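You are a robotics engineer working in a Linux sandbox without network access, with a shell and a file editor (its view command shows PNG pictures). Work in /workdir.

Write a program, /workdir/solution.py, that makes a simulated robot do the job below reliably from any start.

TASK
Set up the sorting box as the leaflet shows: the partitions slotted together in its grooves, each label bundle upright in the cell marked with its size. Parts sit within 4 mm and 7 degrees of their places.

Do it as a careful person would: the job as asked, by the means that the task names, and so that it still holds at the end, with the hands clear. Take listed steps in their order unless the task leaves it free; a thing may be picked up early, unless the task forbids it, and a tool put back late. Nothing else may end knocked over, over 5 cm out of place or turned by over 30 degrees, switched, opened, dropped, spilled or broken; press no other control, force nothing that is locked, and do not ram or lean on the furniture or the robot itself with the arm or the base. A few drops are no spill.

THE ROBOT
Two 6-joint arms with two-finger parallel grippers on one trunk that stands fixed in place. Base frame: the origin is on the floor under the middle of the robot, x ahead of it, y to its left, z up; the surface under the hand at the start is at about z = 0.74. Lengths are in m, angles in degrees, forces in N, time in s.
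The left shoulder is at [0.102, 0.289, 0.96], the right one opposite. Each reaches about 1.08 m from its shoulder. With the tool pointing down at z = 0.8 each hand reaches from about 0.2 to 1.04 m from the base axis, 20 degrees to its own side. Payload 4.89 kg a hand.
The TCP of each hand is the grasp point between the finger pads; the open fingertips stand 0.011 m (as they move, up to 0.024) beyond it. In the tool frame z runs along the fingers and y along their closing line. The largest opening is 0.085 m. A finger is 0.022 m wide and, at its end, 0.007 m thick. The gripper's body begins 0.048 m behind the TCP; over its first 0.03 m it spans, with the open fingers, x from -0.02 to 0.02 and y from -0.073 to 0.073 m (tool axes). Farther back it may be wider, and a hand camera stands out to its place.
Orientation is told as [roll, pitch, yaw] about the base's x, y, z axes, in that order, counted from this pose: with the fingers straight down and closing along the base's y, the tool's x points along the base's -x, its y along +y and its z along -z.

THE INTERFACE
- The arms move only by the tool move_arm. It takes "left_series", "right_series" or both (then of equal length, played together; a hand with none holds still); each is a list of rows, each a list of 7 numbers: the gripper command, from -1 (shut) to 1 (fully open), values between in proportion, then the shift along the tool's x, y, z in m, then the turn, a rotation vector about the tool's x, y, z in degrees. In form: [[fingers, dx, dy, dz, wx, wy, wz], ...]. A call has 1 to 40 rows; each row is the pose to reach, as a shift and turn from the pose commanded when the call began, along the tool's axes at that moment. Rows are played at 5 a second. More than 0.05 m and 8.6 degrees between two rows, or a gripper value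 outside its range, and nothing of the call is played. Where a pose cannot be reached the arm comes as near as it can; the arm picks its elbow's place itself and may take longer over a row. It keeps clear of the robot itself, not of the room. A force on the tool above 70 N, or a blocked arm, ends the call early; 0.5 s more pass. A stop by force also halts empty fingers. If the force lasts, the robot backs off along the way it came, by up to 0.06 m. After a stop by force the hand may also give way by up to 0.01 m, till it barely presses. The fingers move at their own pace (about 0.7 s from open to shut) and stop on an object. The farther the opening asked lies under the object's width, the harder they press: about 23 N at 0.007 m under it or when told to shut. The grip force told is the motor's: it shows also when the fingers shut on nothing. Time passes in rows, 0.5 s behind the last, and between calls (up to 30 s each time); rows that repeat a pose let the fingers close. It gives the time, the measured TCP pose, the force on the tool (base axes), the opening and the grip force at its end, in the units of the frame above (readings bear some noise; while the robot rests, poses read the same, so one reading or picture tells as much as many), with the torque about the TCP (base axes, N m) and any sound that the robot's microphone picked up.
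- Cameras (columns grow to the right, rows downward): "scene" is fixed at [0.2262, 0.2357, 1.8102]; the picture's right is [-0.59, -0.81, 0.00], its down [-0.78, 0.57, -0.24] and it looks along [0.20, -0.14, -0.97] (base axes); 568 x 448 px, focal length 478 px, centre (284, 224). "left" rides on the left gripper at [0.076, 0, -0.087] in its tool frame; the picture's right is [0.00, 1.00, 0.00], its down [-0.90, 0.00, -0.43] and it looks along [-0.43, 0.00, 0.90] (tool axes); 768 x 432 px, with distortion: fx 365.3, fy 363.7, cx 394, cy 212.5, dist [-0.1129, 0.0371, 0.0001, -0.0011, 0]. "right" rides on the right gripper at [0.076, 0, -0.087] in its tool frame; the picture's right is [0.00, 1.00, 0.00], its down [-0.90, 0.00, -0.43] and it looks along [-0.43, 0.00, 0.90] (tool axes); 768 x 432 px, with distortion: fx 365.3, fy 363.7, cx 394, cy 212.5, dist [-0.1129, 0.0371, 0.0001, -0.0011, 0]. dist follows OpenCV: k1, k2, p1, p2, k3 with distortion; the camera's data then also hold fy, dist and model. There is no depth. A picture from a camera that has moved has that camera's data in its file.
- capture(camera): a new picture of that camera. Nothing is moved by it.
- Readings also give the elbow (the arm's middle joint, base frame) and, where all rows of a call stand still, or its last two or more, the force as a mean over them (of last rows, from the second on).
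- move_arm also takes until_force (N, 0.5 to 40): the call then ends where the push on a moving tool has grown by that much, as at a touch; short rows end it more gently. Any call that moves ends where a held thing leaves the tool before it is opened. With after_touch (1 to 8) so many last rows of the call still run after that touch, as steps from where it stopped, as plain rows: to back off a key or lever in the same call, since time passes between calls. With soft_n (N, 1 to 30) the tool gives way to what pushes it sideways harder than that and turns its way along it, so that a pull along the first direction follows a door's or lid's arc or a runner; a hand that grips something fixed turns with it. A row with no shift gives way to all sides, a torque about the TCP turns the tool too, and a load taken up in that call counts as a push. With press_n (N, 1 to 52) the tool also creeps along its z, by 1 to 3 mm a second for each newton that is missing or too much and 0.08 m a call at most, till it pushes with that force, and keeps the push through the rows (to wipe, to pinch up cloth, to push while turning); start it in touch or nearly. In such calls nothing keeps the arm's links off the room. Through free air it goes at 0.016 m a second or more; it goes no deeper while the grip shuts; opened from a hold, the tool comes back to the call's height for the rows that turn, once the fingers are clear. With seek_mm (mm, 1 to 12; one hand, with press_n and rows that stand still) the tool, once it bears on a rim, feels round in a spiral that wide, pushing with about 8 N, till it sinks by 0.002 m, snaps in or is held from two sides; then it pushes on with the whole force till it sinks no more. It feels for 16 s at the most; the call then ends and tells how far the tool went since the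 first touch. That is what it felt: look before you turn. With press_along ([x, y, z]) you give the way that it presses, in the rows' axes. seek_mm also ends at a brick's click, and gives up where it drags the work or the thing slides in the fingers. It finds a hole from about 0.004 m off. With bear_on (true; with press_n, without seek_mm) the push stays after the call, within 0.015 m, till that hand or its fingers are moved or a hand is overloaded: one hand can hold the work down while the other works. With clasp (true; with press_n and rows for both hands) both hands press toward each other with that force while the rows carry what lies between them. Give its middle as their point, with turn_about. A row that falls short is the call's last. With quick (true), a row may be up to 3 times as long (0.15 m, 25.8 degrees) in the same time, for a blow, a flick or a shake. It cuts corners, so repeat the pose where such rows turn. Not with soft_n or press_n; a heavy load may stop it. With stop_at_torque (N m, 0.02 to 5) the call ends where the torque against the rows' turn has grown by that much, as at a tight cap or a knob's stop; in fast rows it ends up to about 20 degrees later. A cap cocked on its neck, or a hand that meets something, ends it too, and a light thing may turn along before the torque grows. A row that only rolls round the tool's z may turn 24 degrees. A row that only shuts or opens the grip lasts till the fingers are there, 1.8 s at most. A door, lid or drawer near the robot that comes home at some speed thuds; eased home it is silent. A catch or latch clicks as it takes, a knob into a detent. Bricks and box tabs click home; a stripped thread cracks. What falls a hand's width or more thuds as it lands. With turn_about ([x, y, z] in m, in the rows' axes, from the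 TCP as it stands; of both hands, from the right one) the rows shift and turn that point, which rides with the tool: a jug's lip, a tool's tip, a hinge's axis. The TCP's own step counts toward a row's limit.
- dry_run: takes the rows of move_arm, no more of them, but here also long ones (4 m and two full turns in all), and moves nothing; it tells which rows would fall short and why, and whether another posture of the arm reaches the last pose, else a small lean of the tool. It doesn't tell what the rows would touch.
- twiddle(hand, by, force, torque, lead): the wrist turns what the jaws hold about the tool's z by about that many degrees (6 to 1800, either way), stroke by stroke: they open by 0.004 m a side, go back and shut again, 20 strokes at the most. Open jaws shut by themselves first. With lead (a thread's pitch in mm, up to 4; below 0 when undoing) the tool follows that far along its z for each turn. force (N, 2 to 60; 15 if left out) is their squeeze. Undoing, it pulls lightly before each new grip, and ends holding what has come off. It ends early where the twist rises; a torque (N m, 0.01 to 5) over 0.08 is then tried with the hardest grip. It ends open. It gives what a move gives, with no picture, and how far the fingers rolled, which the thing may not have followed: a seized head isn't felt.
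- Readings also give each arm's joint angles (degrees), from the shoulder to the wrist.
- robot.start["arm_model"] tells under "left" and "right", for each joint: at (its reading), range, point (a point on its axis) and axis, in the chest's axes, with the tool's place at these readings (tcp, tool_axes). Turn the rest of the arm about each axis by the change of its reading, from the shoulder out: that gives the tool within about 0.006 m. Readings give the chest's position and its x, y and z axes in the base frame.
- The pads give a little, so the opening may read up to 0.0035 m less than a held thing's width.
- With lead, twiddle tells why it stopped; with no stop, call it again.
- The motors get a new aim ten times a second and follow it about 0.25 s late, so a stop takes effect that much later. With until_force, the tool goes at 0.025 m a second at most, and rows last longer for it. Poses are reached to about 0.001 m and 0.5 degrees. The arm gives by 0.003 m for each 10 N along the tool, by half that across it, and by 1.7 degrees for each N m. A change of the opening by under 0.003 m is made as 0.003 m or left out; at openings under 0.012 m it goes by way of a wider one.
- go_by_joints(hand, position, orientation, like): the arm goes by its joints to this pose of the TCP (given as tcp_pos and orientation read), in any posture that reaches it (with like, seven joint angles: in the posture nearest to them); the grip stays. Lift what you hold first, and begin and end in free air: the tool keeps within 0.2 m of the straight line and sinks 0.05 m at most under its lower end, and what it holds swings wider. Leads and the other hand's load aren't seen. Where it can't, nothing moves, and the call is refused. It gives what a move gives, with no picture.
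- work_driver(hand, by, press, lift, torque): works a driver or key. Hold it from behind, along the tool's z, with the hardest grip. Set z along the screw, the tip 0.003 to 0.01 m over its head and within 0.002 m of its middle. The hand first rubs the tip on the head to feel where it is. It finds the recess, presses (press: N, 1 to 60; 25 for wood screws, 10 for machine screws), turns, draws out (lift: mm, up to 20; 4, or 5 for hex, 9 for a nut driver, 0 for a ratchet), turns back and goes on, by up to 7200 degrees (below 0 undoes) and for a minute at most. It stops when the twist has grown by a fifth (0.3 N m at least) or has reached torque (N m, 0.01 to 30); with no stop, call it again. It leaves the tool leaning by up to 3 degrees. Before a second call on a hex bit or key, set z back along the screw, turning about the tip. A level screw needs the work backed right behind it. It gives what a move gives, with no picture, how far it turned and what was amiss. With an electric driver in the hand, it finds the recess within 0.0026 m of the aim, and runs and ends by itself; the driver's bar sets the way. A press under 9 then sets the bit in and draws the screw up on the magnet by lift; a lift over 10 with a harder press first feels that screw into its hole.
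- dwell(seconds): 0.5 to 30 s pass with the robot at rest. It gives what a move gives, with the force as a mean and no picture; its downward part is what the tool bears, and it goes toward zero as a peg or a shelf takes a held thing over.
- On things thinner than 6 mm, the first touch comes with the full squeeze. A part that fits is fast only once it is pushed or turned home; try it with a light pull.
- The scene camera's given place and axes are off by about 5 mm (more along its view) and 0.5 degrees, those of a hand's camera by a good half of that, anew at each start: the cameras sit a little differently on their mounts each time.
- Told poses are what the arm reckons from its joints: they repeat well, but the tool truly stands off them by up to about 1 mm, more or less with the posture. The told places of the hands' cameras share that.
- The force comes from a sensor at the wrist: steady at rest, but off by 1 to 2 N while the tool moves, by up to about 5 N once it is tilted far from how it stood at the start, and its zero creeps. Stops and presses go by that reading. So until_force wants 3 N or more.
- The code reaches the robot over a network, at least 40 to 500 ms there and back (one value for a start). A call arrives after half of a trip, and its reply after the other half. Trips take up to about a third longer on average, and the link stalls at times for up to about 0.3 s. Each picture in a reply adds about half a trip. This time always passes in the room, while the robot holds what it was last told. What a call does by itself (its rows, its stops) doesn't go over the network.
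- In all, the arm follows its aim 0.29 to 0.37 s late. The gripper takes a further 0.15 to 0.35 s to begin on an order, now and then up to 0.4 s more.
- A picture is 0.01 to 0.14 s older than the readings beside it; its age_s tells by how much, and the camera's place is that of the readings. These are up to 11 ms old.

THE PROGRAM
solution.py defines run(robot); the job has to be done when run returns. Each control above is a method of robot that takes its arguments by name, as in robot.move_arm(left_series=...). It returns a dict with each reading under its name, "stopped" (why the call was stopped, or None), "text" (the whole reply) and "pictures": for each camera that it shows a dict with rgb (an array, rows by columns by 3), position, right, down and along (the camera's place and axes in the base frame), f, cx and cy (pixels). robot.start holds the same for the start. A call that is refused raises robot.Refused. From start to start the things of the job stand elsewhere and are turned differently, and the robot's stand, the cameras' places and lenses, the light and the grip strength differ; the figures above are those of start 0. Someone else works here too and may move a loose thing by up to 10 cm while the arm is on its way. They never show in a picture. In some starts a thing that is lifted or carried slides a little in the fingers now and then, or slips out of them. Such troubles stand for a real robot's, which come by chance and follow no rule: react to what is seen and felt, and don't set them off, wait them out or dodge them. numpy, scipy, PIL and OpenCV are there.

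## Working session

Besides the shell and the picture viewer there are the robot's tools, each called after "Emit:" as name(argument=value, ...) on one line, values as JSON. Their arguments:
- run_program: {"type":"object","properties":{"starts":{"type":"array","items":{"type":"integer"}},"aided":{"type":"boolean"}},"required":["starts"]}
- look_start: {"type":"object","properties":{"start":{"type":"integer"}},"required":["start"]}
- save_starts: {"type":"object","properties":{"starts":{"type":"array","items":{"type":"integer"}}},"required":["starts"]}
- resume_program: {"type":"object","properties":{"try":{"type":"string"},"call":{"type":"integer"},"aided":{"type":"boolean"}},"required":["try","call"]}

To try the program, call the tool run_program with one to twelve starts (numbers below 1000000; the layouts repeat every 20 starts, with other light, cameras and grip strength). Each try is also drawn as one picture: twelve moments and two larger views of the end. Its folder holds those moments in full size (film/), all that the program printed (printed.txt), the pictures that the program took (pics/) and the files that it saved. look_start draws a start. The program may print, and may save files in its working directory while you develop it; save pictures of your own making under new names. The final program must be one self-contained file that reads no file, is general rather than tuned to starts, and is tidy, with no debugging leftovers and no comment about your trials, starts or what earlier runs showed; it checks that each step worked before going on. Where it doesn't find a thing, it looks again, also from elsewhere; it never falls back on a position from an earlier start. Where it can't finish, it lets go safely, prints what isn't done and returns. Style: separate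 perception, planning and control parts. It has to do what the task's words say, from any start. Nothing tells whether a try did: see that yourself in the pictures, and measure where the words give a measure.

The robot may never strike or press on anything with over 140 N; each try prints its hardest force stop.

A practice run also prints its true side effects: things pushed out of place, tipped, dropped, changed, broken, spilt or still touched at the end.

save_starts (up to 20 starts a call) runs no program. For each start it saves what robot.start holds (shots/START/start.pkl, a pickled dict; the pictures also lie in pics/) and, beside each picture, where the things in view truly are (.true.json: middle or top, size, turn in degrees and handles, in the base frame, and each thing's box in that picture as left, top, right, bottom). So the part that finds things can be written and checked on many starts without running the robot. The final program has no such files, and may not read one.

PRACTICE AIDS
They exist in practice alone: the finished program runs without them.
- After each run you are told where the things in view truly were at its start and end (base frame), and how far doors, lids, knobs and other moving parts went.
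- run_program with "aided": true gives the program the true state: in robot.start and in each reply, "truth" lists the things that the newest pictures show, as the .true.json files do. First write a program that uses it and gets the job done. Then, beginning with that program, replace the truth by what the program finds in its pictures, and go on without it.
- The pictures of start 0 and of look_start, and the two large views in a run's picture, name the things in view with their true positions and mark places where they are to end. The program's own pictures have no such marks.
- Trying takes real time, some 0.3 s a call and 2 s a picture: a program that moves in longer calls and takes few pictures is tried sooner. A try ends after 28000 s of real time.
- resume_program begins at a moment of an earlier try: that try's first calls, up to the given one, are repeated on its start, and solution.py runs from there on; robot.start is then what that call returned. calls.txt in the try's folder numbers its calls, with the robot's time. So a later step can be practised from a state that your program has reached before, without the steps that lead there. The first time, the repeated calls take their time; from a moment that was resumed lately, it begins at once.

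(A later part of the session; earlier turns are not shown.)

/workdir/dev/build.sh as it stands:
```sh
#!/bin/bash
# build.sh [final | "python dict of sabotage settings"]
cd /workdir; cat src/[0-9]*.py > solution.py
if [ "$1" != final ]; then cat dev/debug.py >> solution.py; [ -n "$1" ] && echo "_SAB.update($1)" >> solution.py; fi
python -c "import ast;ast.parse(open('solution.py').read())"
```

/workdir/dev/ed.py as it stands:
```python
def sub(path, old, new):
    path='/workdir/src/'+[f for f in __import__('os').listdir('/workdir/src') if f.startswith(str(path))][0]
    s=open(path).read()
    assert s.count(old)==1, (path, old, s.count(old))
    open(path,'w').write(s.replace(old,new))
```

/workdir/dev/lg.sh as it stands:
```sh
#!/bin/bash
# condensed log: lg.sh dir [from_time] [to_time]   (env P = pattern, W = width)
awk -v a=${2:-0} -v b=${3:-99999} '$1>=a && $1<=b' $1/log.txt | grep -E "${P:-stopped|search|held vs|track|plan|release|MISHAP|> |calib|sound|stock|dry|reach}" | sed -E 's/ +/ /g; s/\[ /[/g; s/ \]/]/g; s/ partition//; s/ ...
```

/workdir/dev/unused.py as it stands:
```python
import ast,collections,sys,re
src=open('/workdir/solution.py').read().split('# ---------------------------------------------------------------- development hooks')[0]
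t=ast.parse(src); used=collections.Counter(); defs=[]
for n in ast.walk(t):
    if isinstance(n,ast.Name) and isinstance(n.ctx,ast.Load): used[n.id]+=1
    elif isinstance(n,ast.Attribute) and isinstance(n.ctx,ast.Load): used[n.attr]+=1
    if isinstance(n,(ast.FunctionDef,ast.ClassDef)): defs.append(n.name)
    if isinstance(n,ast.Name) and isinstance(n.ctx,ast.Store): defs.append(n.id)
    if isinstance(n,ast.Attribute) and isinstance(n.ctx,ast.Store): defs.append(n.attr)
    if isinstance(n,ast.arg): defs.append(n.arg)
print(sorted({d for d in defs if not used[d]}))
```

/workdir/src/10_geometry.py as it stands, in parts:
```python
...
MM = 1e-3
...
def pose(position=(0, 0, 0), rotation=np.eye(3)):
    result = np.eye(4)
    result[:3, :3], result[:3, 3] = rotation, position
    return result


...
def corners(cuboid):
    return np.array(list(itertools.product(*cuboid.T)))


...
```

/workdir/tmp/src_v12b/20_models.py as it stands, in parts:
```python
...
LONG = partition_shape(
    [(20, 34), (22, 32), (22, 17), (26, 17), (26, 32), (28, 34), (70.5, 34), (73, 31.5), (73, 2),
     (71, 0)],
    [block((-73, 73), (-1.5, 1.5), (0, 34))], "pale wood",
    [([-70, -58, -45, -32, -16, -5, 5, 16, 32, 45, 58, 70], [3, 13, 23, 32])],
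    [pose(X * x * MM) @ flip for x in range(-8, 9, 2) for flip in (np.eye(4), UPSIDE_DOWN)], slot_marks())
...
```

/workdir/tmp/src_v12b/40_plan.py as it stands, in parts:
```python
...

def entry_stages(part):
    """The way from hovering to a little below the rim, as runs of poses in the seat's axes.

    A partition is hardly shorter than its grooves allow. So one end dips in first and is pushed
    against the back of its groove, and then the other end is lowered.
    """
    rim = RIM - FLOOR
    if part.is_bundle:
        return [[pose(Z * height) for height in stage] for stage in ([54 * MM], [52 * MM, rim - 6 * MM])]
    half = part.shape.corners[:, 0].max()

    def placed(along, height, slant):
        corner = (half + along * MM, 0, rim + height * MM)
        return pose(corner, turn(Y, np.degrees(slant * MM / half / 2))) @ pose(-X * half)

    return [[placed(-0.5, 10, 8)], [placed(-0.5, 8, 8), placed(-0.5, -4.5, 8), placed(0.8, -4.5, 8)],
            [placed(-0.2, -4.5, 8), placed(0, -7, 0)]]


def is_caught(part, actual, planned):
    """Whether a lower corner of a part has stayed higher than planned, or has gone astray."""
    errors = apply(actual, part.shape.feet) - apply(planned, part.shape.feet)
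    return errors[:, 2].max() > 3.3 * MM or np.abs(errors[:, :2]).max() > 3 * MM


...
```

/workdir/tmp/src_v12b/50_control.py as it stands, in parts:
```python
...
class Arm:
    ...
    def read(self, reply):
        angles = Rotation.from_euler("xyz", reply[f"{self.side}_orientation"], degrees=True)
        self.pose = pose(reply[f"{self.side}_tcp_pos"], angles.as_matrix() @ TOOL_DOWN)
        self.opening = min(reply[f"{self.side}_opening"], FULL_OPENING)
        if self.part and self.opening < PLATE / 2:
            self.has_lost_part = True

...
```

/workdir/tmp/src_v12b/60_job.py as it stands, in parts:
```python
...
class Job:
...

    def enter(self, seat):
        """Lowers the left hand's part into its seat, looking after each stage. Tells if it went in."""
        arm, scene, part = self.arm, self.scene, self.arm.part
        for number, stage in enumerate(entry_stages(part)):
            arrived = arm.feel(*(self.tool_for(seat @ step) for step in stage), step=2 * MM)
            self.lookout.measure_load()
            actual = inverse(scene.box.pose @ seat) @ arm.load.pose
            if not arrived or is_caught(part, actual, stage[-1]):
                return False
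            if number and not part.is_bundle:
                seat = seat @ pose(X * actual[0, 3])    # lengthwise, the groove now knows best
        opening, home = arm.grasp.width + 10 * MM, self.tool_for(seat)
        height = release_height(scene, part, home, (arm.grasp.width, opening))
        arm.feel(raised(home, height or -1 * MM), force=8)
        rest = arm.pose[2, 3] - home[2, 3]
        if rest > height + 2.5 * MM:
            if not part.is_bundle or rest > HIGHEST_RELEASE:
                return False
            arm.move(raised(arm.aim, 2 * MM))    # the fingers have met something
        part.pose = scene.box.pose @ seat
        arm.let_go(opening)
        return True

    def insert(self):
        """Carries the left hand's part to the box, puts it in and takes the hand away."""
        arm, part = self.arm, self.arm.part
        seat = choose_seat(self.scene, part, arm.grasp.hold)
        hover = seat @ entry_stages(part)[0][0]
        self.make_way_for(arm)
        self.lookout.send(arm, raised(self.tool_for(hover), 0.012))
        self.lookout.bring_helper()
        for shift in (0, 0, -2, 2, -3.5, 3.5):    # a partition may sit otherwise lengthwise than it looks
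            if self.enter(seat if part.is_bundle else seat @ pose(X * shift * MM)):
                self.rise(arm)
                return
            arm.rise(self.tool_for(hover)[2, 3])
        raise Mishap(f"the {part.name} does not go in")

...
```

View /workdir/tmp/v.png

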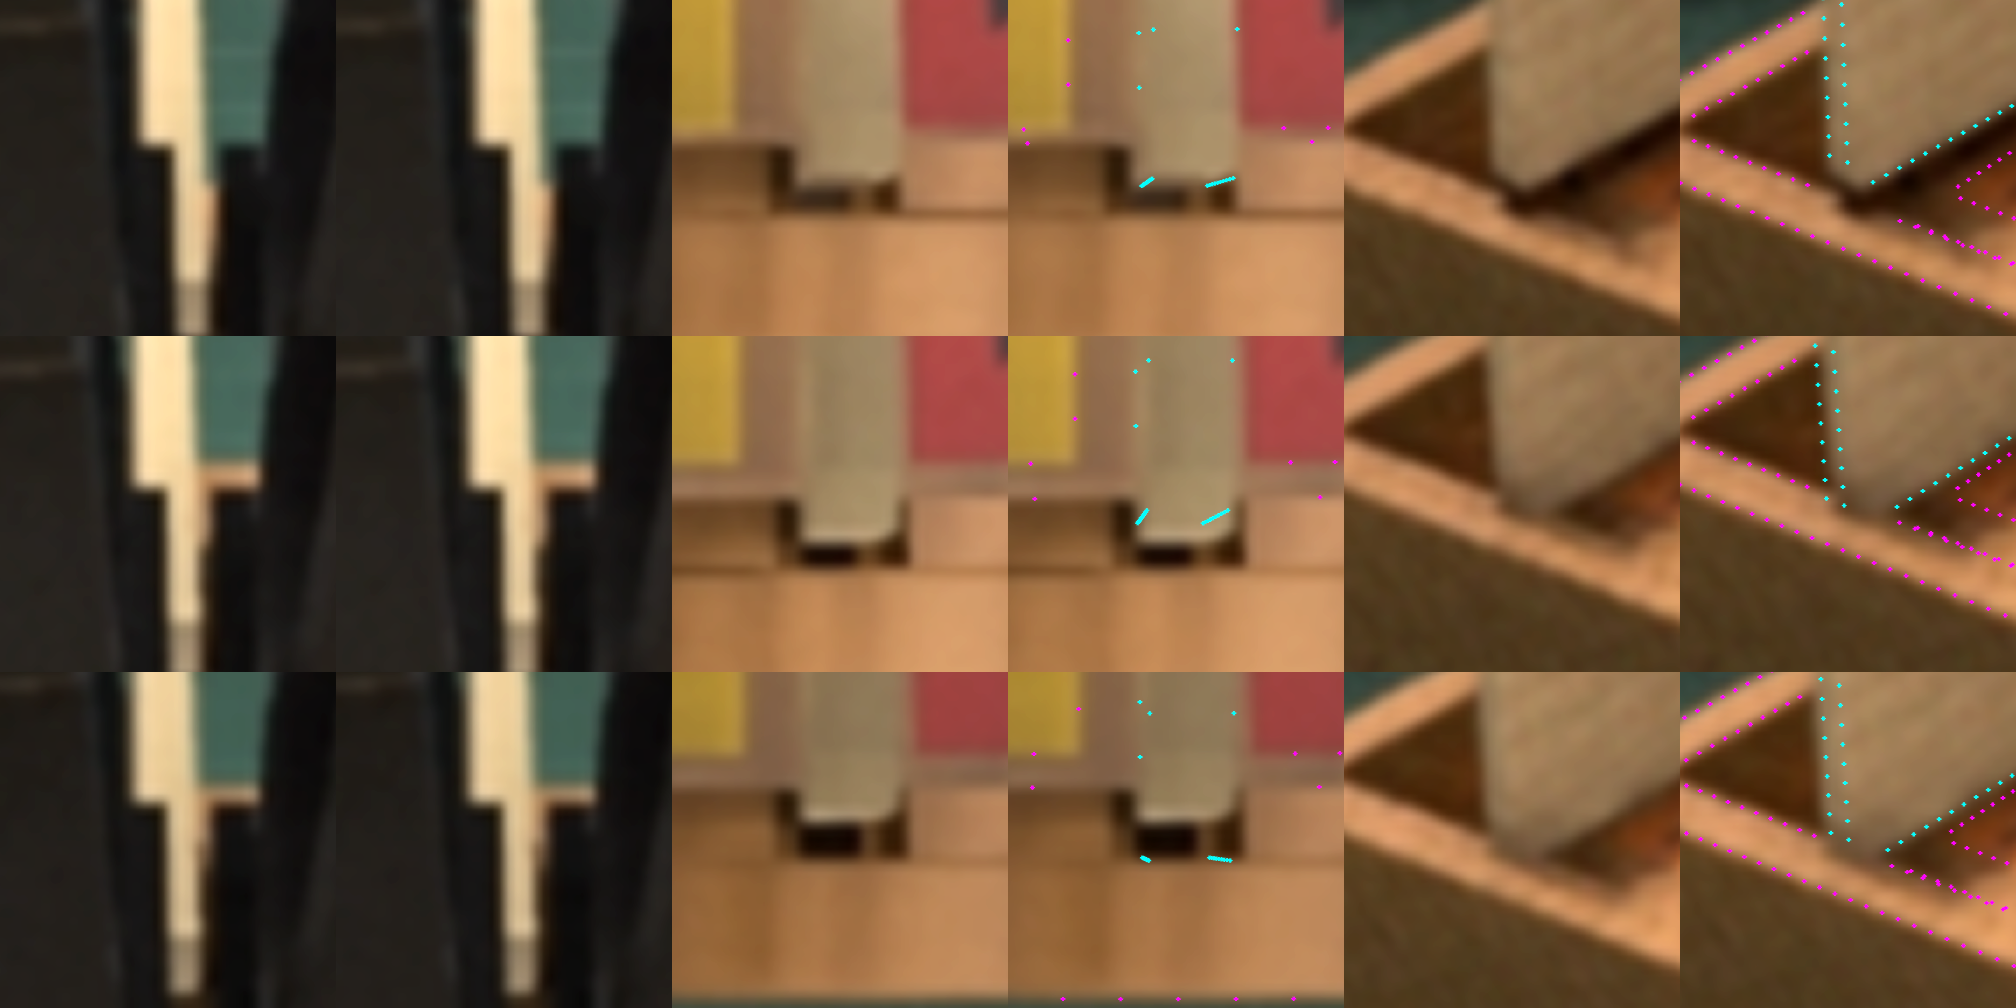

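```bash
cd /workdir && python - <<'E'
exec(open('/workdir/dev/ed.py').read())
sub(40, '''def entry_stages(part):
    """The way from hovering to a little below the rim, as runs of poses in the seat's axes.

    A partition is hardly shorter than its grooves allow. So one end dips in first and is pushed
    against the back of its groove, and then the other end is lowered.
    """
''', '''def entry_stages(part, failures=0):
    """The way from hovering to a little below the rim, as runs of poses in the seat's axes.

    A partition is hardly shorter than its grooves allow. So one end dips in first and is pushed
    against the back of its groove, and then the other end is lowered. The push is the longer, the
    more doubt there is about where that end is.
    """
''')
sub(40, '''    half = part.shape.corners[:, 0].max()

    def placed''', '''    half = part.shape.corners[:, 0].max()
    doubt = 0.8 * (part.shape is LONG) + 0.6 * failures
    dip, push = -0.5 - doubt / 2, 0.8 + doubt

    def placed''')
sub(40, '''    return [[placed(-0.5, 10, 8)], [placed(-0.5, 8, 8), placed(-0.5, -4.5, 8), placed(0.8, -4.5, 8)],
''', '''    return [[placed(dip, 10, 8)], [placed(dip, 8, 8), placed(dip, -4.5, 8), placed(push, -4.5, 8)],
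''')
sub(40, '''    return errors[:, 2].max() > 3.3 * MM or np.abs(errors[:, :2]).max() > 3 * MM
''', '''    aside = errors[:, :2] if part.is_bundle else errors[:, 1]    # lengthwise, the groove leads a partition
    return errors[:, 2].max() > 3.3 * MM or np.abs(aside).max() > 3 * MM
''')
sub(60, '''    def enter(self, seat):''', '''    def enter(self, seat, stages):''')
sub(60, '''enumerate(entry_stages(part)):''', '''enumerate(stages):''')
sub(60, '''        for shift in (0, 0, -2, 2, -3.5, 3.5):    # a partition may sit otherwise lengthwise than it looks
            if self.enter(seat if part.is_bundle else seat @ pose(X * shift * MM)):
''', '''        for failures in range(6):
            if self.enter(seat, entry_stages(part, failures)):
''')
E
python dev/unused.py; awk 'length>110{print FILENAME": "FNR}' src/*.py; cp -r src tmp/src_v13
cat > dev/entries.sh <<'E'
#!/bin/bash
# heights seen after each stage of each partition entry
for r in "$@"; do echo -n "${r#runs/}: "; awk '/> pick|> hand_over/{n=$0} /> insert/{p=(n~/long/)?"L":(n~/cross/)?"C":(n~/bundle/)?"":p; if(p)printf " %s",p} /held vs/&&p{gsub(/[][]/," "); printf " %d",$8+0.5}' $r/log.txt; echo; done
E
chmod +x dev/entries.sh; dev/entries.sh runs/025_* runs/026_* runs/027_* | cut -c1-150; dev/build.sh; head -c 300 runs/027_start313/calls.txt
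```

```text
['_', '__init__', 'run']
025_start222:  L 48 34 27 C C 48 34 27 C
025_start227:  L C C 50 33 27 C C 46 38 48 34 27
025_start233:  L 48 33 28 C C 44 48 34 27 C 48 34 28
025_start240:  L C 48 32 28 C C 47 34 27
025_start243:  L C C C C 46 34 27
025_start244:  L L 47 34 27 C 48 33 27 C 49 33 27
025_start257:  L 47 33 27 C 48 34 27 C 48 48 34 28
025_start258:  L L 46 33 27 C 48 33 27 C C 48 35 26
026_start261:  L 48 33 27 C C 48 33 27 C C 48 34 27
026_start265:  L 48 34 27 C 49 33 27 C C 48 34 28
026_start266:  L 44 34 27 C C 47 34 27 C 46 34 28
026_start268:  L L 45 33 27 C 48 34 28 C C 49 34 27
026_start269:  L L 48 34 27 C 48 34 27 C C 47 34 26
026_start270:  L L 47 35 47 33 27 C C 48 34 26 C C 49 34 27
026_start271:  C C 48 34 27 C 48 33 28
026_start272:  L C 49 33 27 C C 49 35 26
026_start274:  L L 47 33 28 C 48 33 27 C 48 34 27
026_start279:  L 47 34 28 C C 48 34 27 C C 48 34 26
027_start302:  L 48 34 27 C 47 32 27 C 48 33 28
027_start303:  L 47 33 27 C 48 34 27 C 48 34 27
027_start304:  L 44 33 27 C C 49 33 27 C 49 34 27
027_start306:  L 47 34 27 C 47 33 27 C 48 33 27
027_start307:  L 49 33 27 C 48 34 27 C 48 33 27
027_start309:  L 48 33 27 C 47 34 27 C 48 34 27
027_start311:  L 47 33 27 C 48 33 27 C 48 34 27
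027_start313:  L 48 33 31 48 34 30 48 34 32 47 36 48 34 32 47 36 L 44 34 27 C 49 33 27 C 48 33 27
027_start315:  L 49 34 27 C 48 34 26 C 49 34 27
027_start316:  L 44 34 27 C 48 33 27 C 45 32 27
027_start317:  L 47 34 27 C 49 33 28 C 49 33 27
027_start318:  L 48 34 29 48 34 27 C 48 33 27 C 48 33 27
1 5.2 s move_arm
2 9.2 s move_arm
3 9.8 s capture
4 12.8 s move_arm
5 13.4 s capture
6 16.2 s move_arm
7 16.8 s capture
8 19.5 s move_arm
9 20.0 s capture
10 23.1 s move_arm
11 23.6 s capture
12 28.6 s move_arm
13 29.1 s capture
14 31.8 s move_arm
15 32.3 s capture
16 36.6 s move_arm
17 37.1 s captu
```

Emit:
run_program(starts=[313,318,320,321,325,328,330,332,334,339])

```text
start 313: the program ran to its end; ended at 883 s after 336 calls; force stops 0; side effects: none; picture: runs/028_start313/film.png
truly, at the start (base frame, m): long partition middle [0.555, 0.168, 0.766], turned -90.0 degrees; cross partition middle [0.48, 0.168, 0.77], turned -90.0 degrees; cross partition middle [0.405, 0.168, 0.77], turned -90.0 degrees; label bundle middle [0.407, -0.222, 0.773], turned -43.0 degrees; label bundle middle [0.587, -0.047, 0.773], turned 31.0 degrees; label bundle middle [0.576, -0.119, 0.773], turned -93.0 degrees; label bundle middle [0.347, -0.115, 0.773], turned -112.0 degrees; label bundle middle [0.497, -0.175, 0.773], turned -50.0 degrees; label bundle middle [0.324, 0.05, 0.77], turned -52.0 degrees; sorting box middle [0.48, 0.005, 0.772], turned -90.0 degrees; sorting board middle [0.475, 0.01, 0.749], turned -90.0 degrees; sorting box leaflet middle [0.741, 0.054, 0.873], turned -89.0 degrees; folded teal t-shirt middle [0.485, 0.386, 0.77], turned -89.0 degrees; folded teal t-shirt middle [0.491, 0.391, 0.75], turned -91.0 degrees; red t-shirt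 middle [0.635, -0.378, 0.767], its own corners (two of the hem, then the upper outer ends) [[0.724, -0.358, 0.746], [0.654, -0.299, 0.759], [0.58, -0.29, 0.755], [0.67, -0.479, 0.745]], the middle of its top edge [0.528, -0.345, 0.758], 24% lying open; shirt tray middle [0.52, -0.385, 0.76], turned -90.0 degrees
truly, at the end (base frame, m): long partition middle [0.479, 0.006, 0.778], turned -90.0 degrees; cross partition middle [0.478, -0.018, 0.782], turned 0.0 degrees; cross partition middle [0.478, 0.03, 0.782], turned 0.0 degrees; label bundle middle [0.497, 0.054, 0.785], turned -90.0 degrees; label bundle middle [0.497, 0.006, 0.785], turned -90.0 degrees; label bundle middle [0.497, -0.042, 0.785], turned -90.0 degrees; label bundle middle [0.46, 0.054, 0.785], turned -90.0 degrees; label bundle middle [0.461, 0.006, 0.785], turned -90.0 degrees; label bundle middle [0.461, -0.042, 0.785], turned -88.0 degrees
Trying again: the right cross partition has slipped out of the fingers.
All parts are in their places.
calls 336 pics 100 cpu 89

start 318: the program ran to its end; ended at 721 s after 341 calls; force stops 0; side effects: none; picture: runs/028_start318/film.png
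truly, at the start (base frame, m): long partition middle [0.555, 0.168, 0.766], turned -90.0 degrees; cross partition middle [0.48, 0.168, 0.77], turned -90.0 degrees; cross partition middle [0.405, 0.168, 0.77], turned -90.0 degrees; label bundle middle [0.546, -0.225, 0.773], turned 2.0 degrees; label bundle middle [0.476, -0.187, 0.773], turned -4.0 degrees; label bundle middle [0.347, -0.061, 0.773], turned -138.0 degrees; label bundle middle [0.565, 0.018, 0.773], turned -76.0 degrees; label bundle middle [0.591, -0.085, 0.773], turned -82.0 degrees; label bundle middle [0.375, -0.192, 0.773], turned -130.0 degrees; red t-shirt middle [0.635, -0.378, 0.767], its own corners (two of the hem, then the upper outer ends) [[0.724, -0.358, 0.746], [0.654, -0.299, 0.759], [0.58, -0.29, 0.755], [0.67, -0.479, 0.745]], the middle of its top edge [0.528, -0.345, 0.758], 24% lying open; shirt tray middle [0.52, -0.385, 0.76], turned -90.0 degrees; yellow t-shirt middle [0.41, -0.377, 0.766], its own corners (two of the hem, then the upper outer ends) [[0.466, -0.332, 0.76], [0.463, -0.364, 0.745], [0.407, -0.349, 0.745], [0.464, -0.481, 0.745]], the middle of its top edge [0.376, -0.393, 0.748], 23% lying open; sorting box middle [0.48, 0.005, 0.772], turned -90.0 degrees; sorting board middle [0.475, 0.01, 0.749], turned -90.0 degrees; folded teal t-shirt middle [0.485, 0.386, 0.77], turned -89.0 degrees; folded teal t-shirt middle [0.491, 0.391, 0.75], turned -91.0 degrees
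truly, at the end (base frame, m): long partition middle [0.479, 0.007, 0.778], turned -90.0 degrees; cross partition middle [0.479, -0.017, 0.782], turned 0.0 degrees; cross partition middle [0.479, 0.031, 0.782], turned 0.0 degrees; label bundle middle [0.498, 0.054, 0.785], turned -90.0 degrees; label bundle middle [0.497, 0.005, 0.785], turned -90.0 degrees; label bundle middle [0.497, -0.041, 0.785], turned -90.0 degrees; label bundle middle [0.461, 0.054, 0.785], turned -92.0 degrees; label bundle middle [0.461, 0.006, 0.785], turned -89.0 degrees; label bundle middle [0.461, -0.042, 0.785], turned -91.0 degrees
Trying again: the bundle M has slipped out of the fingers.
All parts are in their places.
calls 341 pics 102 cpu 91

start 320: the program ran to its end; ended at 633 s after 314 calls; force stops 0; side effects: none; picture: runs/028_start320/film.png
truly, at the start (base frame, m): long partition middle [0.505, 0.218, 0.766], turned -90.0 degrees; cross partition middle [0.43, 0.218, 0.77], turned -90.0 degrees; cross partition middle [0.355, 0.218, 0.77], turned -90.0 degrees; label bundle middle [0.554, 0.111, 0.773], turned -98.0 degrees; label bundle middle [0.53, 0.01, 0.773], turned -154.0 degrees; label bundle middle [0.534, -0.173, 0.773], turned -54.0 degrees; label bundle middle [0.322, 0.141, 0.773], turned 175.0 degrees; label bundle middle [0.273, -0.003, 0.77], turned -35.0 degrees; label bundle middle [0.319, -0.153, 0.773], turned 45.0 degrees; sorting box leaflet middle [0.733, 0.048, 0.873], turned -100.0 degrees; sorting box middle [0.43, 0.055, 0.772], turned -90.0 degrees; folded teal t-shirt middle [0.435, 0.436, 0.77], turned -89.0 degrees; sorting board middle [0.425, 0.06, 0.749], turned -90.0 degrees; folded teal t-shirt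 middle [0.441, 0.441, 0.75], turned -91.0 degrees; red t-shirt middle [0.585, -0.328, 0.767], its own corners (two of the hem, then the upper outer ends) [[0.674, -0.308, 0.746], [0.604, -0.249, 0.759], [0.53, -0.24, 0.755], [0.62, -0.429, 0.745]], the middle of its top edge [0.478, -0.295, 0.758], 24% lying open; shirt tray middle [0.47, -0.335, 0.76], turned -90.0 degrees
truly, at the end (base frame, m): long partition middle [0.428, 0.055, 0.778], turned -90.0 degrees; cross partition middle [0.428, 0.031, 0.782], turned 0.0 degrees; cross partition middle [0.428, 0.08, 0.782], turned 0.0 degrees; label bundle middle [0.446, 0.103, 0.785], turned -90.0 degrees; label bundle middle [0.445, 0.055, 0.785], turned -90.0 degrees; label bundle middle [0.445, 0.007, 0.785], turned -90.0 degrees; label bundle middle [0.41, 0.103, 0.785], turned -89.0 degrees; label bundle middle [0.41, 0.055, 0.785], turned -90.0 degrees; label bundle middle [0.41, 0.007, 0.785], turned -90.0 degrees
All parts are in their places.
calls 314 pics 94 cpu 80

start 321: the program ran to its end; ended at 899 s after 387 calls; force stops 0; side effects: none; picture: runs/028_start321/film.png
truly, at the start (base frame, m): long partition middle [0.505, 0.118, 0.766], turned -90.0 degrees; cross partition middle [0.43, 0.118, 0.77], turned -90.0 degrees; cross partition middle [0.355, 0.118, 0.77], turned -90.0 degrees; label bundle middle [0.505, -0.178, 0.773], turned -86.0 degrees; label bundle middle [0.554, -0.125, 0.773], turned 75.0 degrees; label bundle middle [0.546, -0.245, 0.773], turned -107.0 degrees; label bundle middle [0.267, -0.034, 0.769], turned 42.0 degrees; label bundle middle [0.286, -0.136, 0.773], turned -135.0 degrees; label bundle middle [0.526, -0.008, 0.773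], turned 169.0 degrees; sorting box leaflet middle [0.737, 0.017, 0.873], turned -98.0 degrees; red t-shirt middle [0.586, -0.427, 0.767], its own corners (two of the hem, then the upper outer ends) [[0.675, -0.408, 0.746], [0.604, -0.349, 0.759], [0.53, -0.34, 0.755], [0.621, -0.529, 0.745]], the middle of its top edge [0.478, -0.395, 0.758], 24% lying open; folded teal t-shirt middle [0.435, 0.336, 0.77], turned -89.0 degrees; folded teal t-shirt middle [0.441, 0.342, 0.75], turned -91.0 degrees; shirt tray middle [0.47, -0.435, 0.76], turned -90.0 degrees
truly, at the end (base frame, m): long partition middle [0.427, -0.043, 0.778], turned -90.0 degrees; cross partition middle [0.427, -0.067, 0.782], turned -180.0 degrees; cross partition middle [0.427, -0.019, 0.782], turned 0.0 degrees; label bundle middle [0.445, 0.005, 0.785], turned -90.0 degrees; label bundle middle [0.444, -0.042, 0.785], turned -90.0 degrees; label bundle middle [0.445, -0.091, 0.785], turned -90.0 degrees; label bundle middle [0.408, 0.006, 0.785], turned -90.0 degrees; label bundle middle [0.409, -0.043, 0.785], turned -89.0 degrees; label bundle middle [0.409, -0.089, 0.785], turned -90.0 degrees
Trying again: the right cross partition has slipped out of the fingers.
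Trying again: the bundle L has slipped out of the fingers.
All parts are in their places.
calls 387 pics 112 cpu 110

start 325: the program ran to its end; ended at 1807 s after 693 calls; force stops 1, the hardest at 70 N; side effects: none; picture: runs/028_start325/film.png
truly, at the start (base frame, m): long partition middle [0.555, 0.268, 0.766], turned -90.0 degrees; cross partition middle [0.48, 0.268, 0.77], turned -90.0 degrees; cross partition middle [0.405, 0.268, 0.77], turned -90.0 degrees; label bundle middle [0.36, 0.041, 0.773], turned 46.0 degrees; label bundle middle [0.598, 0.056, 0.773], turned -151.0 degrees; label bundle middle [0.589, -0.081, 0.773], turned 139.0 degrees; label bundle middle [0.365, 0.254, 0.773], turned 72.0 degrees; label bundle middle [0.433, -0.028, 0.773], turned -171.0 degrees; label bundle middle [0.358, -0.037, 0.773], turned 31.0 degrees; folded teal t-shirt middle [0.485, 0.486, 0.77], turned -89.0 degrees; sorting box middle [0.48, 0.105, 0.772], turned -90.0 degrees; folded teal t-shirt middle [0.491, 0.491, 0.75], turned -91.0 degrees; sorting board middle [0.475, 0.11, 0.749], turned -90.0 degrees; sorting box leaflet middle [0.793, 0.11, 0.873], turned -80.0 degrees; red t-shirt middle [0.635, -0.278, 0.767], its own corners (two of the hem, then the upper outer ends) [[0.724, -0.258, 0.746], [0.654, -0.199, 0.759], [0.58, -0.19, 0.755], [0.67, -0.379, 0.745]], the middle of its top edge [0.528, -0.245, 0.758], 24% lying open; shirt tray middle [0.52, -0.285, 0.76], turned -90.0 degrees
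truly, at the end (base frame, m): long partition middle [0.481, 0.103, 0.778], turned -90.0 degrees; cross partition middle [0.481, 0.079, 0.782], turned 1.0 degrees; cross partition middle [0.481, 0.128, 0.782], turned 0.0 degrees; label bundle middle [0.499, 0.151, 0.785], turned -90.0 degrees; label bundle middle [0.498, 0.103, 0.785], turned -90.0 degrees; label bundle middle [0.499, 0.055, 0.785], turned -89.0 degrees; label bundle middle [0.463, 0.151, 0.785], turned -88.0 degrees; label bundle middle [0.463, 0.105, 0.785], turned -90.0 degrees; label bundle middle [0.463, 0.055, 0.785], turned -90.0 degrees
Trying again: the long partition has slipped out of the fingers.
Trying again: the fingers have missed the long partition.
Trying again: the fingers have missed the long partition.
Trying again: the fingers have missed the long partition.
Trying again: the fingers have missed the long partition.
Trying again: the fingers have missed the long partition.
Trying again: the left arm was stopped on its way.
Trying again: the fingers have missed the long partition.
Trying again: the long partition has slipped out of the fingers.
All parts are in their places.
calls 693 pics 180 cpu 242

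start 328: the program ran to its end; ended at 807 s after 372 calls; force stops 0; side effects: none; picture: runs/028_start328/film.png
truly, at the start (base frame, m): long partition middle [0.505, 0.118, 0.766], turned -90.0 degrees; cross partition middle [0.43, 0.118, 0.77], turned -90.0 degrees; cross partition middle [0.355, 0.118, 0.77], turned -90.0 degrees; label bundle middle [0.42, -0.2, 0.773], turned 107.0 degrees; label bundle middle [0.558, -0.194, 0.773], turned -83.0 degrees; label bundle middle [0.327, -0.118, 0.773], turned 151.0 degrees; label bundle middle [0.489, -0.258, 0.773], turned 121.0 degrees; label bundle middle [0.321, -0.031, 0.773], turned -156.0 degrees; label bundle middle [0.266, -0.268, 0.769], turned 172.0 degrees; red t-shirt middle [0.586, -0.427, 0.767], its own corners (two of the hem, then the upper outer ends) [[0.675, -0.408, 0.746], [0.604, -0.349, 0.759], [0.53, -0.34, 0.755], [0.621, -0.529, 0.745]], the middle of its top edge [0.478, -0.395, 0.758], 24% lying open; sorting box leaflet middle [0.716, -0.07, 0.873], turned -83.0 degrees; folded teal t-shirt middle [0.435, 0.336, 0.77], turned -89.0 degrees; sorting box middle [0.43, -0.045, 0.772], turned -90.0 degrees; sorting board middle [0.425, -0.04, 0.749], turned -90.0 degrees; shirt tray middle [0.47, -0.435, 0.76], turned -90.0 degrees; folded teal t-shirt middle [0.441, 0.342, 0.75], turned -91.0 degrees
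truly, at the end (base frame, m): long partition middle [0.429, -0.043, 0.778], turned -89.0 degrees; cross partition middle [0.429, -0.067, 0.782], turned 1.0 degrees; cross partition middle [0.428, -0.019, 0.782], turned 0.0 degrees; label bundle middle [0.445, 0.005, 0.785], turned -89.0 degrees; label bundle middle [0.446, -0.043, 0.785], turned -90.0 degrees; label bundle middle [0.447, -0.092, 0.785], turned -89.0 degrees; label bundle middle [0.41, 0.005, 0.785], turned -90.0 degrees; label bundle middle [0.411, -0.043, 0.785], turned -89.0 degrees; label bundle middle [0.41, -0.092, 0.785], turned -89.0 degrees
All parts are in their places.
calls 372 pics 96 cpu 85

start 330: the program ran to its end; ended at 763 s after 347 calls; force stops 0; side effects: none; picture: runs/028_start330/film.png
truly, at the start (base frame, m): long partition middle [0.505, 0.118, 0.766], turned -90.0 degrees; cross partition middle [0.43, 0.118, 0.77], turned -90.0 degrees; cross partition middle [0.355, 0.118, 0.77], turned -90.0 degrees; label bundle middle [0.532, -0.195, 0.773], turned -148.0 degrees; label bundle middle [0.386, -0.25, 0.773], turned -97.0 degrees; label bundle middle [0.305, -0.227, 0.773], turned 127.0 degrees; label bundle middle [0.276, -0.137, 0.771], turned -142.0 degrees; label bundle middle [0.411, -0.174, 0.773], turned 176.0 degrees; label bundle middle [0.512, -0.076, 0.773], turned -171.0 degrees; red t-shirt middle [0.585, -0.428, 0.767], its own corners (two of the hem, then the upper outer ends) [[0.674, -0.408, 0.746], [0.604, -0.349, 0.759], [0.53, -0.34, 0.755], [0.62, -0.529, 0.745]], the middle of its top edge [0.478, -0.395, 0.758], 24% lying open; sorting box leaflet middle [0.727, -0.067, 0.873], turned -96.0 degrees; shirt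 tray middle [0.47, -0.435, 0.76], turned -90.0 degrees; sorting box middle [0.43, -0.045, 0.772], turned -90.0 degrees; yellow t-shirt middle [0.36, -0.427, 0.766], its own corners (two of the hem, then the upper outer ends) [[0.416, -0.382, 0.76], [0.413, -0.414, 0.745], [0.357, -0.399, 0.745], [0.414, -0.531, 0.745]], the middle of its top edge [0.326, -0.443, 0.748], 23% lying open; folded teal t-shirt middle [0.435, 0.336, 0.77], turned -89.0 degrees; sorting board middle [0.425, -0.04, 0.749], turned -90.0 degrees
truly, at the end (base frame, m): long partition middle [0.43, -0.044, 0.778], turned -90.0 degrees; cross partition middle [0.43, -0.068, 0.782], turned 0.0 degrees; cross partition middle [0.43, -0.02, 0.782], turned 0.0 degrees; label bundle middle [0.447, 0.004, 0.785], turned -89.0 degrees; label bundle middle [0.449, -0.044, 0.785], turned -90.0 degrees; label bundle middle [0.448, -0.091, 0.785], turned -90.0 degrees; label bundle middle [0.411, 0.005, 0.785], turned -91.0 degrees; label bundle middle [0.412, -0.044, 0.785], turned -90.0 degrees; label bundle middle [0.412, -0.092, 0.785], turned -88.0 degrees
Trying again: the bundle XL has slipped out of the fingers.
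Trying again: the bundle XXL has slipped out of the fingers.
All parts are in their places.
calls 347 pics 102 cpu 95

start 332: the program ran to its end; ended at 856 s after 385 calls; force stops 0; side effects: none; picture: runs/028_start332/film.png
truly, at the start (base frame, m): long partition middle [0.555, 0.118, 0.766], turned -90.0 degrees; cross partition middle [0.48, 0.118, 0.77], turned -90.0 degrees; cross partition middle [0.405, 0.118, 0.77], turned -90.0 degrees; label bundle middle [0.387, -0.273, 0.773], turned 118.0 degrees; label bundle middle [0.461, -0.232, 0.773], turned -16.0 degrees; label bundle middle [0.612, -0.081, 0.773], turned -78.0 degrees; label bundle middle [0.344, -0.191, 0.773], turned -177.0 degrees; label bundle middle [0.388, -0.069, 0.773], turned -163.0 degrees; label bundle middle [0.542, -0.234, 0.773], turned -90.0 degrees; red t-shirt middle [0.635, -0.428, 0.767], its own corners (two of the hem, then the upper outer ends) [[0.724, -0.408, 0.746], [0.654, -0.349, 0.759], [0.58, -0.34, 0.755], [0.67, -0.529, 0.745]], the middle of its top edge [0.528, -0.395, 0.758], 24% lying open; shirt tray middle [0.52, -0.435, 0.76], turned -90.0 degrees; yellow t-shirt middle [0.41, -0.427, 0.766], its own corners (two of the hem, then the upper outer ends) [[0.466, -0.382, 0.76], [0.463, -0.414, 0.745], [0.407, -0.399, 0.745], [0.464, -0.531, 0.745]], the middle of its top edge [0.376, -0.443, 0.748], 23% lying open; folded teal t-shirt middle [0.485, 0.336, 0.77], turned -89.0 degrees; folded teal t-shirt middle [0.491, 0.341, 0.75], turned -91.0 degrees; label feeder middle [0.626, -0.685, 0.777], turned -90.0 degrees; sorting box leaflet middle [0.792, -0.045, 0.873], turned -98.0 degrees
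truly, at the end (base frame, m): long partition middle [0.478, -0.043, 0.778], turned -91.0 degrees; cross partition middle [0.478, -0.067, 0.782], turned 0.0 degrees; cross partition middle [0.478, -0.019, 0.782], turned -1.0 degrees; label bundle middle [0.496, 0.006, 0.785], turned -91.0 degrees; label bundle middle [0.496, -0.044, 0.785], turned -91.0 degrees; label bundle middle [0.495, -0.092, 0.785], turned -91.0 degrees; label bundle middle [0.461, 0.006, 0.785], turned -91.0 degrees; label bundle middle [0.461, -0.041, 0.785], turned -91.0 degrees; label bundle middle [0.459, -0.091, 0.785], turned -91.0 degrees
Trying again: the long partition has slipped out of the fingers.
Trying again: the fingers have missed the bundle M.
All parts are in their places.
calls 385 pics 110 cpu 115

start 334: the program ran to its end; ended at 814 s after 365 calls; force stops 0; side effects: none; picture: runs/028_start334/film.png
truly, at the start (base frame, m): long partition middle [0.555, 0.168, 0.766], turned -90.0 degrees; cross partition middle [0.48, 0.168, 0.77], turned -90.0 degrees; cross partition middle [0.405, 0.168, 0.77], turned -90.0 degrees; label bundle middle [0.597, -0.137, 0.773], turned 108.0 degrees; label bundle middle [0.414, -0.225, 0.773], turned 122.0 degrees; label bundle middle [0.386, -0.146, 0.773], turned -166.0 degrees; label bundle middle [0.37, 0.031, 0.773], turned -121.0 degrees; label bundle middle [0.515, -0.167, 0.773], turned 116.0 degrees; label bundle middle [0.354, 0.158, 0.773], turned -131.0 degrees; folded teal t-shirt middle [0.485, 0.386, 0.77], turned -89.0 degrees; red t-shirt middle [0.635, -0.378, 0.767], its own corners (two of the hem, then the upper outer ends) [[0.724, -0.358, 0.746], [0.654, -0.299, 0.759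], [0.58, -0.29, 0.755], [0.67, -0.479, 0.745]], the middle of its top edge [0.528, -0.345, 0.758], 24% lying open; yellow t-shirt middle [0.41, -0.377, 0.766], its own corners (two of the hem, then the upper outer ends) [[0.466, -0.332, 0.76], [0.463, -0.364, 0.745], [0.407, -0.349, 0.745], [0.464, -0.481, 0.745]], the middle of its top edge [0.376, -0.393, 0.748], 23% lying open; shirt tray middle [0.52, -0.385, 0.76], turned -90.0 degrees; sorting box middle [0.48, 0.005, 0.772], turned -90.0 degrees; folded teal t-shirt middle [0.491, 0.391, 0.75], turned -91.0 degrees; sorting box leaflet middle [0.765, -0.033, 0.873], turned -92.0 degrees
truly, at the end (base frame, m): long partition middle [0.478, 0.006, 0.778], turned 90.0 degrees; cross partition middle [0.479, -0.018, 0.782], turned 0.0 degrees; cross partition middle [0.478, 0.03, 0.782], turned 0.0 degrees; label bundle middle [0.497, 0.053, 0.785], turned -90.0 degrees; label bundle middle [0.497, 0.006, 0.785], turned -90.0 degrees; label bundle middle [0.496, -0.042, 0.785], turned -90.0 degrees; label bundle middle [0.46, 0.053, 0.785], turned -89.0 degrees; label bundle middle [0.461, 0.006, 0.785], turned -90.0 degrees; label bundle middle [0.461, -0.042, 0.785], turned -91.0 degrees
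Trying again: the long partition has slipped out of the fingers.
All parts are in their places.
calls 365 pics 106 cpu 117

start 339: the program ran to its end; ended at 779 s after 357 calls; force stops 0; side effects: none; picture: runs/028_start339/film.png
truly, at the start (base frame, m): long partition middle [0.555, 0.118, 0.766], turned -90.0 degrees; cross partition middle [0.48, 0.118, 0.77], turned -90.0 degrees; cross partition middle [0.405, 0.118, 0.77], turned -90.0 degrees; label bundle middle [0.602, -0.215, 0.773], turned 176.0 degrees; label bundle middle [0.559, -0.267, 0.773], turned -178.0 degrees; label bundle middle [0.608, 0.023, 0.773], turned 173.0 degrees; label bundle middle [0.575, -0.121, 0.773], turned 98.0 degrees; label bundle middle [0.382, -0.151, 0.773], turned -108.0 degrees; label bundle middle [0.348, -0.078, 0.773], turned -133.0 degrees; folded teal t-shirt middle [0.485, 0.336, 0.77], turned -89.0 degrees; folded teal t-shirt middle [0.491, 0.341, 0.75], turned -91.0 degrees; red t-shirt middle [0.635, -0.428, 0.767], its own corners (two of the hem, then the upper outer ends) [[0.724, -0.408, 0.746], [0.654, -0.349, 0.759], [0.58, -0.34, 0.755], [0.67, -0.529, 0.745]], the middle of its top edge [0.528, -0.395, 0.758], 24% lying open; shirt tray middle [0.52, -0.435, 0.76], turned -90.0 degrees; sorting box leaflet middle [0.765, -0.059, 0.873], turned -91.0 degrees; yellow t-shirt middle [0.41, -0.427, 0.766], its own corners (two of the hem, then the upper outer ends) [[0.466, -0.382, 0.76], [0.463, -0.414, 0.745], [0.407, -0.399, 0.745], [0.464, -0.531, 0.745]], the middle of its top edge [0.376, -0.443, 0.748], 23% lying open; sorting box middle [0.48, -0.045, 0.772], turned -90.0 degrees
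truly, at the end (base frame, m): long partition middle [0.48, -0.04, 0.778], turned -91.0 degrees; cross partition middle [0.48, -0.065, 0.782], turned -1.0 degrees; cross partition middle [0.48, -0.016, 0.782], turned -1.0 degrees; label bundle middle [0.499, 0.007, 0.785], turned -91.0 degrees; label bundle middle [0.498, -0.041, 0.785], turned -92.0 degrees; label bundle middle [0.497, -0.088, 0.785], turned -91.0 degrees; label bundle middle [0.463, 0.008, 0.785], turned -91.0 degrees; label bundle middle [0.461, -0.041, 0.785], turned -92.0 degrees; label bundle middle [0.462, -0.089, 0.785], turned -90.0 degrees
Trying again: the bundle M has slipped out of the fingers.
All parts are in their places.
calls 357 pics 110 cpu 101
```

```bash
cd /workdir; dev/entries.sh runs/028_* | cut -c1-120; P="STOP|stopped|MISHAP|> pick|> set|> hand|> put|plan |search_f|track long" W=185 dev/lg.sh runs/028_start325 90 1200 | head -70
```

```text
028_start313:  L 49 34 27 C 48 33 27 C 49 33 27
028_start318:  L 48 34 27 C 49 33 28 C 48 34 27
028_start320:  L 48 34 27 C 49 33 27 C 48 34 27
028_start321:  L 49 33 27 C 49 33 27 C C 48 34 27
028_start325:  C 49 33 27 C 48 33 27
028_start328:  L 47 33 28 C 49 33 27 C 49 33 27
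028_start330:  L 47 33 28 C 47 33 27 C 48 34 27
028_start332:  C 48 34 27 C 48 33 27
028_start334:  L L 48 33 27 C 48 32 27 C 49 33 27
028_start339:  L 47 35 47 33 30 48 34 28 C 48 33 27 C 47 33 27
 104.5 track long True seated False [162.8 -74.7 -12.2] [0. 0.1 -0.1] dbg2
 104.5 plan left long ('grasp', '[0. 0. 44.4] [180. 0. 0.]', 3, 23, 'cost 3.7', False)
 104.5 > pick left long
 120.2 #43 l rows 7 at [555.2 269.3 903.5] off [0. -0.6 1.3] [-0. 0. -0.2] op 0.0 F [-0.1 0.2 -0.3] j7 -88 STOP6 held thing left the tool; the comman
 120.2 MISHAP the long has slipped out of the fingers
 143.3 search_fallen long q1.07 [554.2 269.7 762.8] [83.4 -83.2 -59.2] dbg3
 165.3 track long True seated False [-163.9 73.3 0.8] [109.1 -0.3 0.3] dbg4
 165.3 plan left long None
 171.5 plan right long ('grasp', '[62.1 -17. 22.9] [-90. 0.1 0.1]', 34, 54, 'cost 5.9', False)
 171.5 > pick right long
 193.1 #67 r rows 12 feel at [530.9 332.2 778.5] off [-0.1 -0.2 -3.7] [-0.2 0. 0.1] op 54.4 F [0.2 0.2 2.] j7 -38 STOP11 force on the tool changed by as mu
 202.6 MISHAP the fingers have missed the long
 264.7 track long True seated False [-163.1 71.6 0.1] [107.7 -0.2 0.3] dbg6
 264.7 plan left long None
 272.0 plan right long ('grasp', '[69. -17. 22.9] [-90. 0.1 0.1]', 34, 54, 'cost 6.0', False)
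 272.0 > pick right long
 294.5 #103 r rows 12 feel at [530.9 338.9 777.7] off [-0. -1.2 -2.7] [-0.3 -0. -0.] op 54.0 F [-0.1 0.8 1.9] j7 -38 STOP12 force on the tool changed by as mu
 305.1 MISHAP the fingers have missed the long
 367.1 track long True seated False [-163.4 69.8 -0.2] [107.3 0.2 0.9] dbg8
 367.1 plan left long None
 373.2 plan right long ('grasp', '[-62.1 -17. 23.5] [-90. 0.3 0.3]', 34, 54, 'cost 10.1', False)
 373.2 > pick right long
 392.7 #140 r rows 12 feel at [528.6 208.5 777.7] off [-0.7 0.1 -2.6] [-0.1 -0.1 0.1] op 53.6 F [-0.2 0.7 1.8] j7 -45 STOP12 force on the tool changed by as mu
 401.8 MISHAP the fingers have missed the long
 464.2 track long True seated False [-163.9 69. -0.3] [106.5 0.6 1.3] dbg10
 464.2 plan left long None
 470.3 plan right long ('grasp', '[-69. 17. 22.5] [0.5 127. -127.]', 34, 54, 'cost 8.6', False)
 470.3 > pick right long
 492.9 #176 r rows 12 feel at [525.7 338.8 777.2] off [-0.4 -0.4 -3.] [0.1 0.2 0.2] op 54.7 F [-0.6 0.6 1.8] j7 141 STOP11 force on the tool changed by as mu
 502.4 MISHAP the fingers have missed the long
 563.1 track long True seated False [-164. 70.9 0.5] [107.5 0.7 0.9] dbg12
 563.1 plan left long None
 569.2 plan right long ('grasp', '[-62.1 17. 22.9] [0.1 127.2 -127.2]', 34, 54, 'cost 8.5', False)
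 569.2 > pick right long
 590.9 #210 r rows 12 feel at [527.8 332.7 777.8] off [0.1 -0.3 -2.7] [0.1 0. -0.2] op 53.6 F [-1.1 0.1 1.] j7 141 STOP12 force on the tool changed by as mu
 600.6 MISHAP the fingers have missed the long
 660.9 track long True seated False [-163.6 68.9 -0.7] [107.5 -0.3 0.3] dbg14
 660.9 plan left long None
 667.1 plan right long None
 667.1 > pick left long
 686.2 #247 l rows 5 at [534. 347.8 774.4] off [0.6 -0.3 -3.1] [-0.2 0.1 -0.2] op 0.0 F [0.1 0.9 -0.6] j7 60 STOP2 force on the tool passed its limit a
 686.2 MISHAP the left arm was stopped on its way
 737.7 track long True seated False [-162.4 26.2 -10.5] [-73.3 4.8 -6.4] dbg16
 737.7 plan left long None
 743.6 plan right long ('grasp', '[69. 17. 23.4] [90. -0.2 0.2]', 34, 54, 'cost 6.3', False)
 743.6 > pick right long
 766.4 #276 r rows 12 feel at [527.1 336.2 777.3] off [0.1 -0.7 -2.5] [0.1 -0.1 -0.3] op 54.7 F [-0.1 -0.6 1.8] j7 -30 STOP12 force on the tool changed by as mu
 775.9 MISHAP the fingers have missed the long
 838.8 track long True seated False [-159.8 38.2 -8.7] [-74.7 5.9 -4.5] dbg18
 838.8 plan left long None
 845.0 plan right long ('grasp', '[55.2 17. 23.1] [90. -1.6 1.6]', 34, 54, 'cost 4.6', False)
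 845.0 > pick right long
 876.7 > hand_over
 922.8 #329 l rows 21 at [477.9 91.8 923.8] off [-9.8 -3.7 -58.8] [0.8 -7.6 -14.2] op 0.0 F [-0.3 0. -0.2] j7 -54 STOP16 held thing left the tool; the comma heard: thud
 922.8 MISHAP the long has slipped out of the fingers
 946.3 search_fallen long q1.07 [464. 76.6 797.] [-55.8 -86.4 87.] dbg19
 972.5 track long True seated False [-29.4 17.7 35.9] [-87.5 -18.7 19.4] dbg20
 972.5 plan left long None
 980.0 plan right long ('grasp', '[-0. -17. 12.9] [-0.1 -127.2 -127.2]', 34, 54, 'cost 0.3', False)
 980.0 > pick right long
1005.7 > hand_over
1111.6 track long True seated True [-0.5 0.2 -0.] [0.1 -0.1 0.] dbg24
1130.6 plan left left cross ('grasp', '[0. 0. 59.4] [180. 0. 0.]', 3, 9, 'cost 8.9', False)
1140.3 > pick left XL
1157.9 > set_down left
1169.1 #421 l rows 12 feel at [502.8 -85.5 805.9] off [0.1 -0.3 -7.2] [-0.1 -0.1 0.2] op 42.1 F [0.3 -0.8 -0.4] j7 127 STOP9 force on the tool changed by as much
1187.9 plan left left cross ('grasp', '[0. 0. 59.4] [180. 0. 0.]', 3, 23, 'cost 1.9', False)
1187.9 > pick left left cross
```

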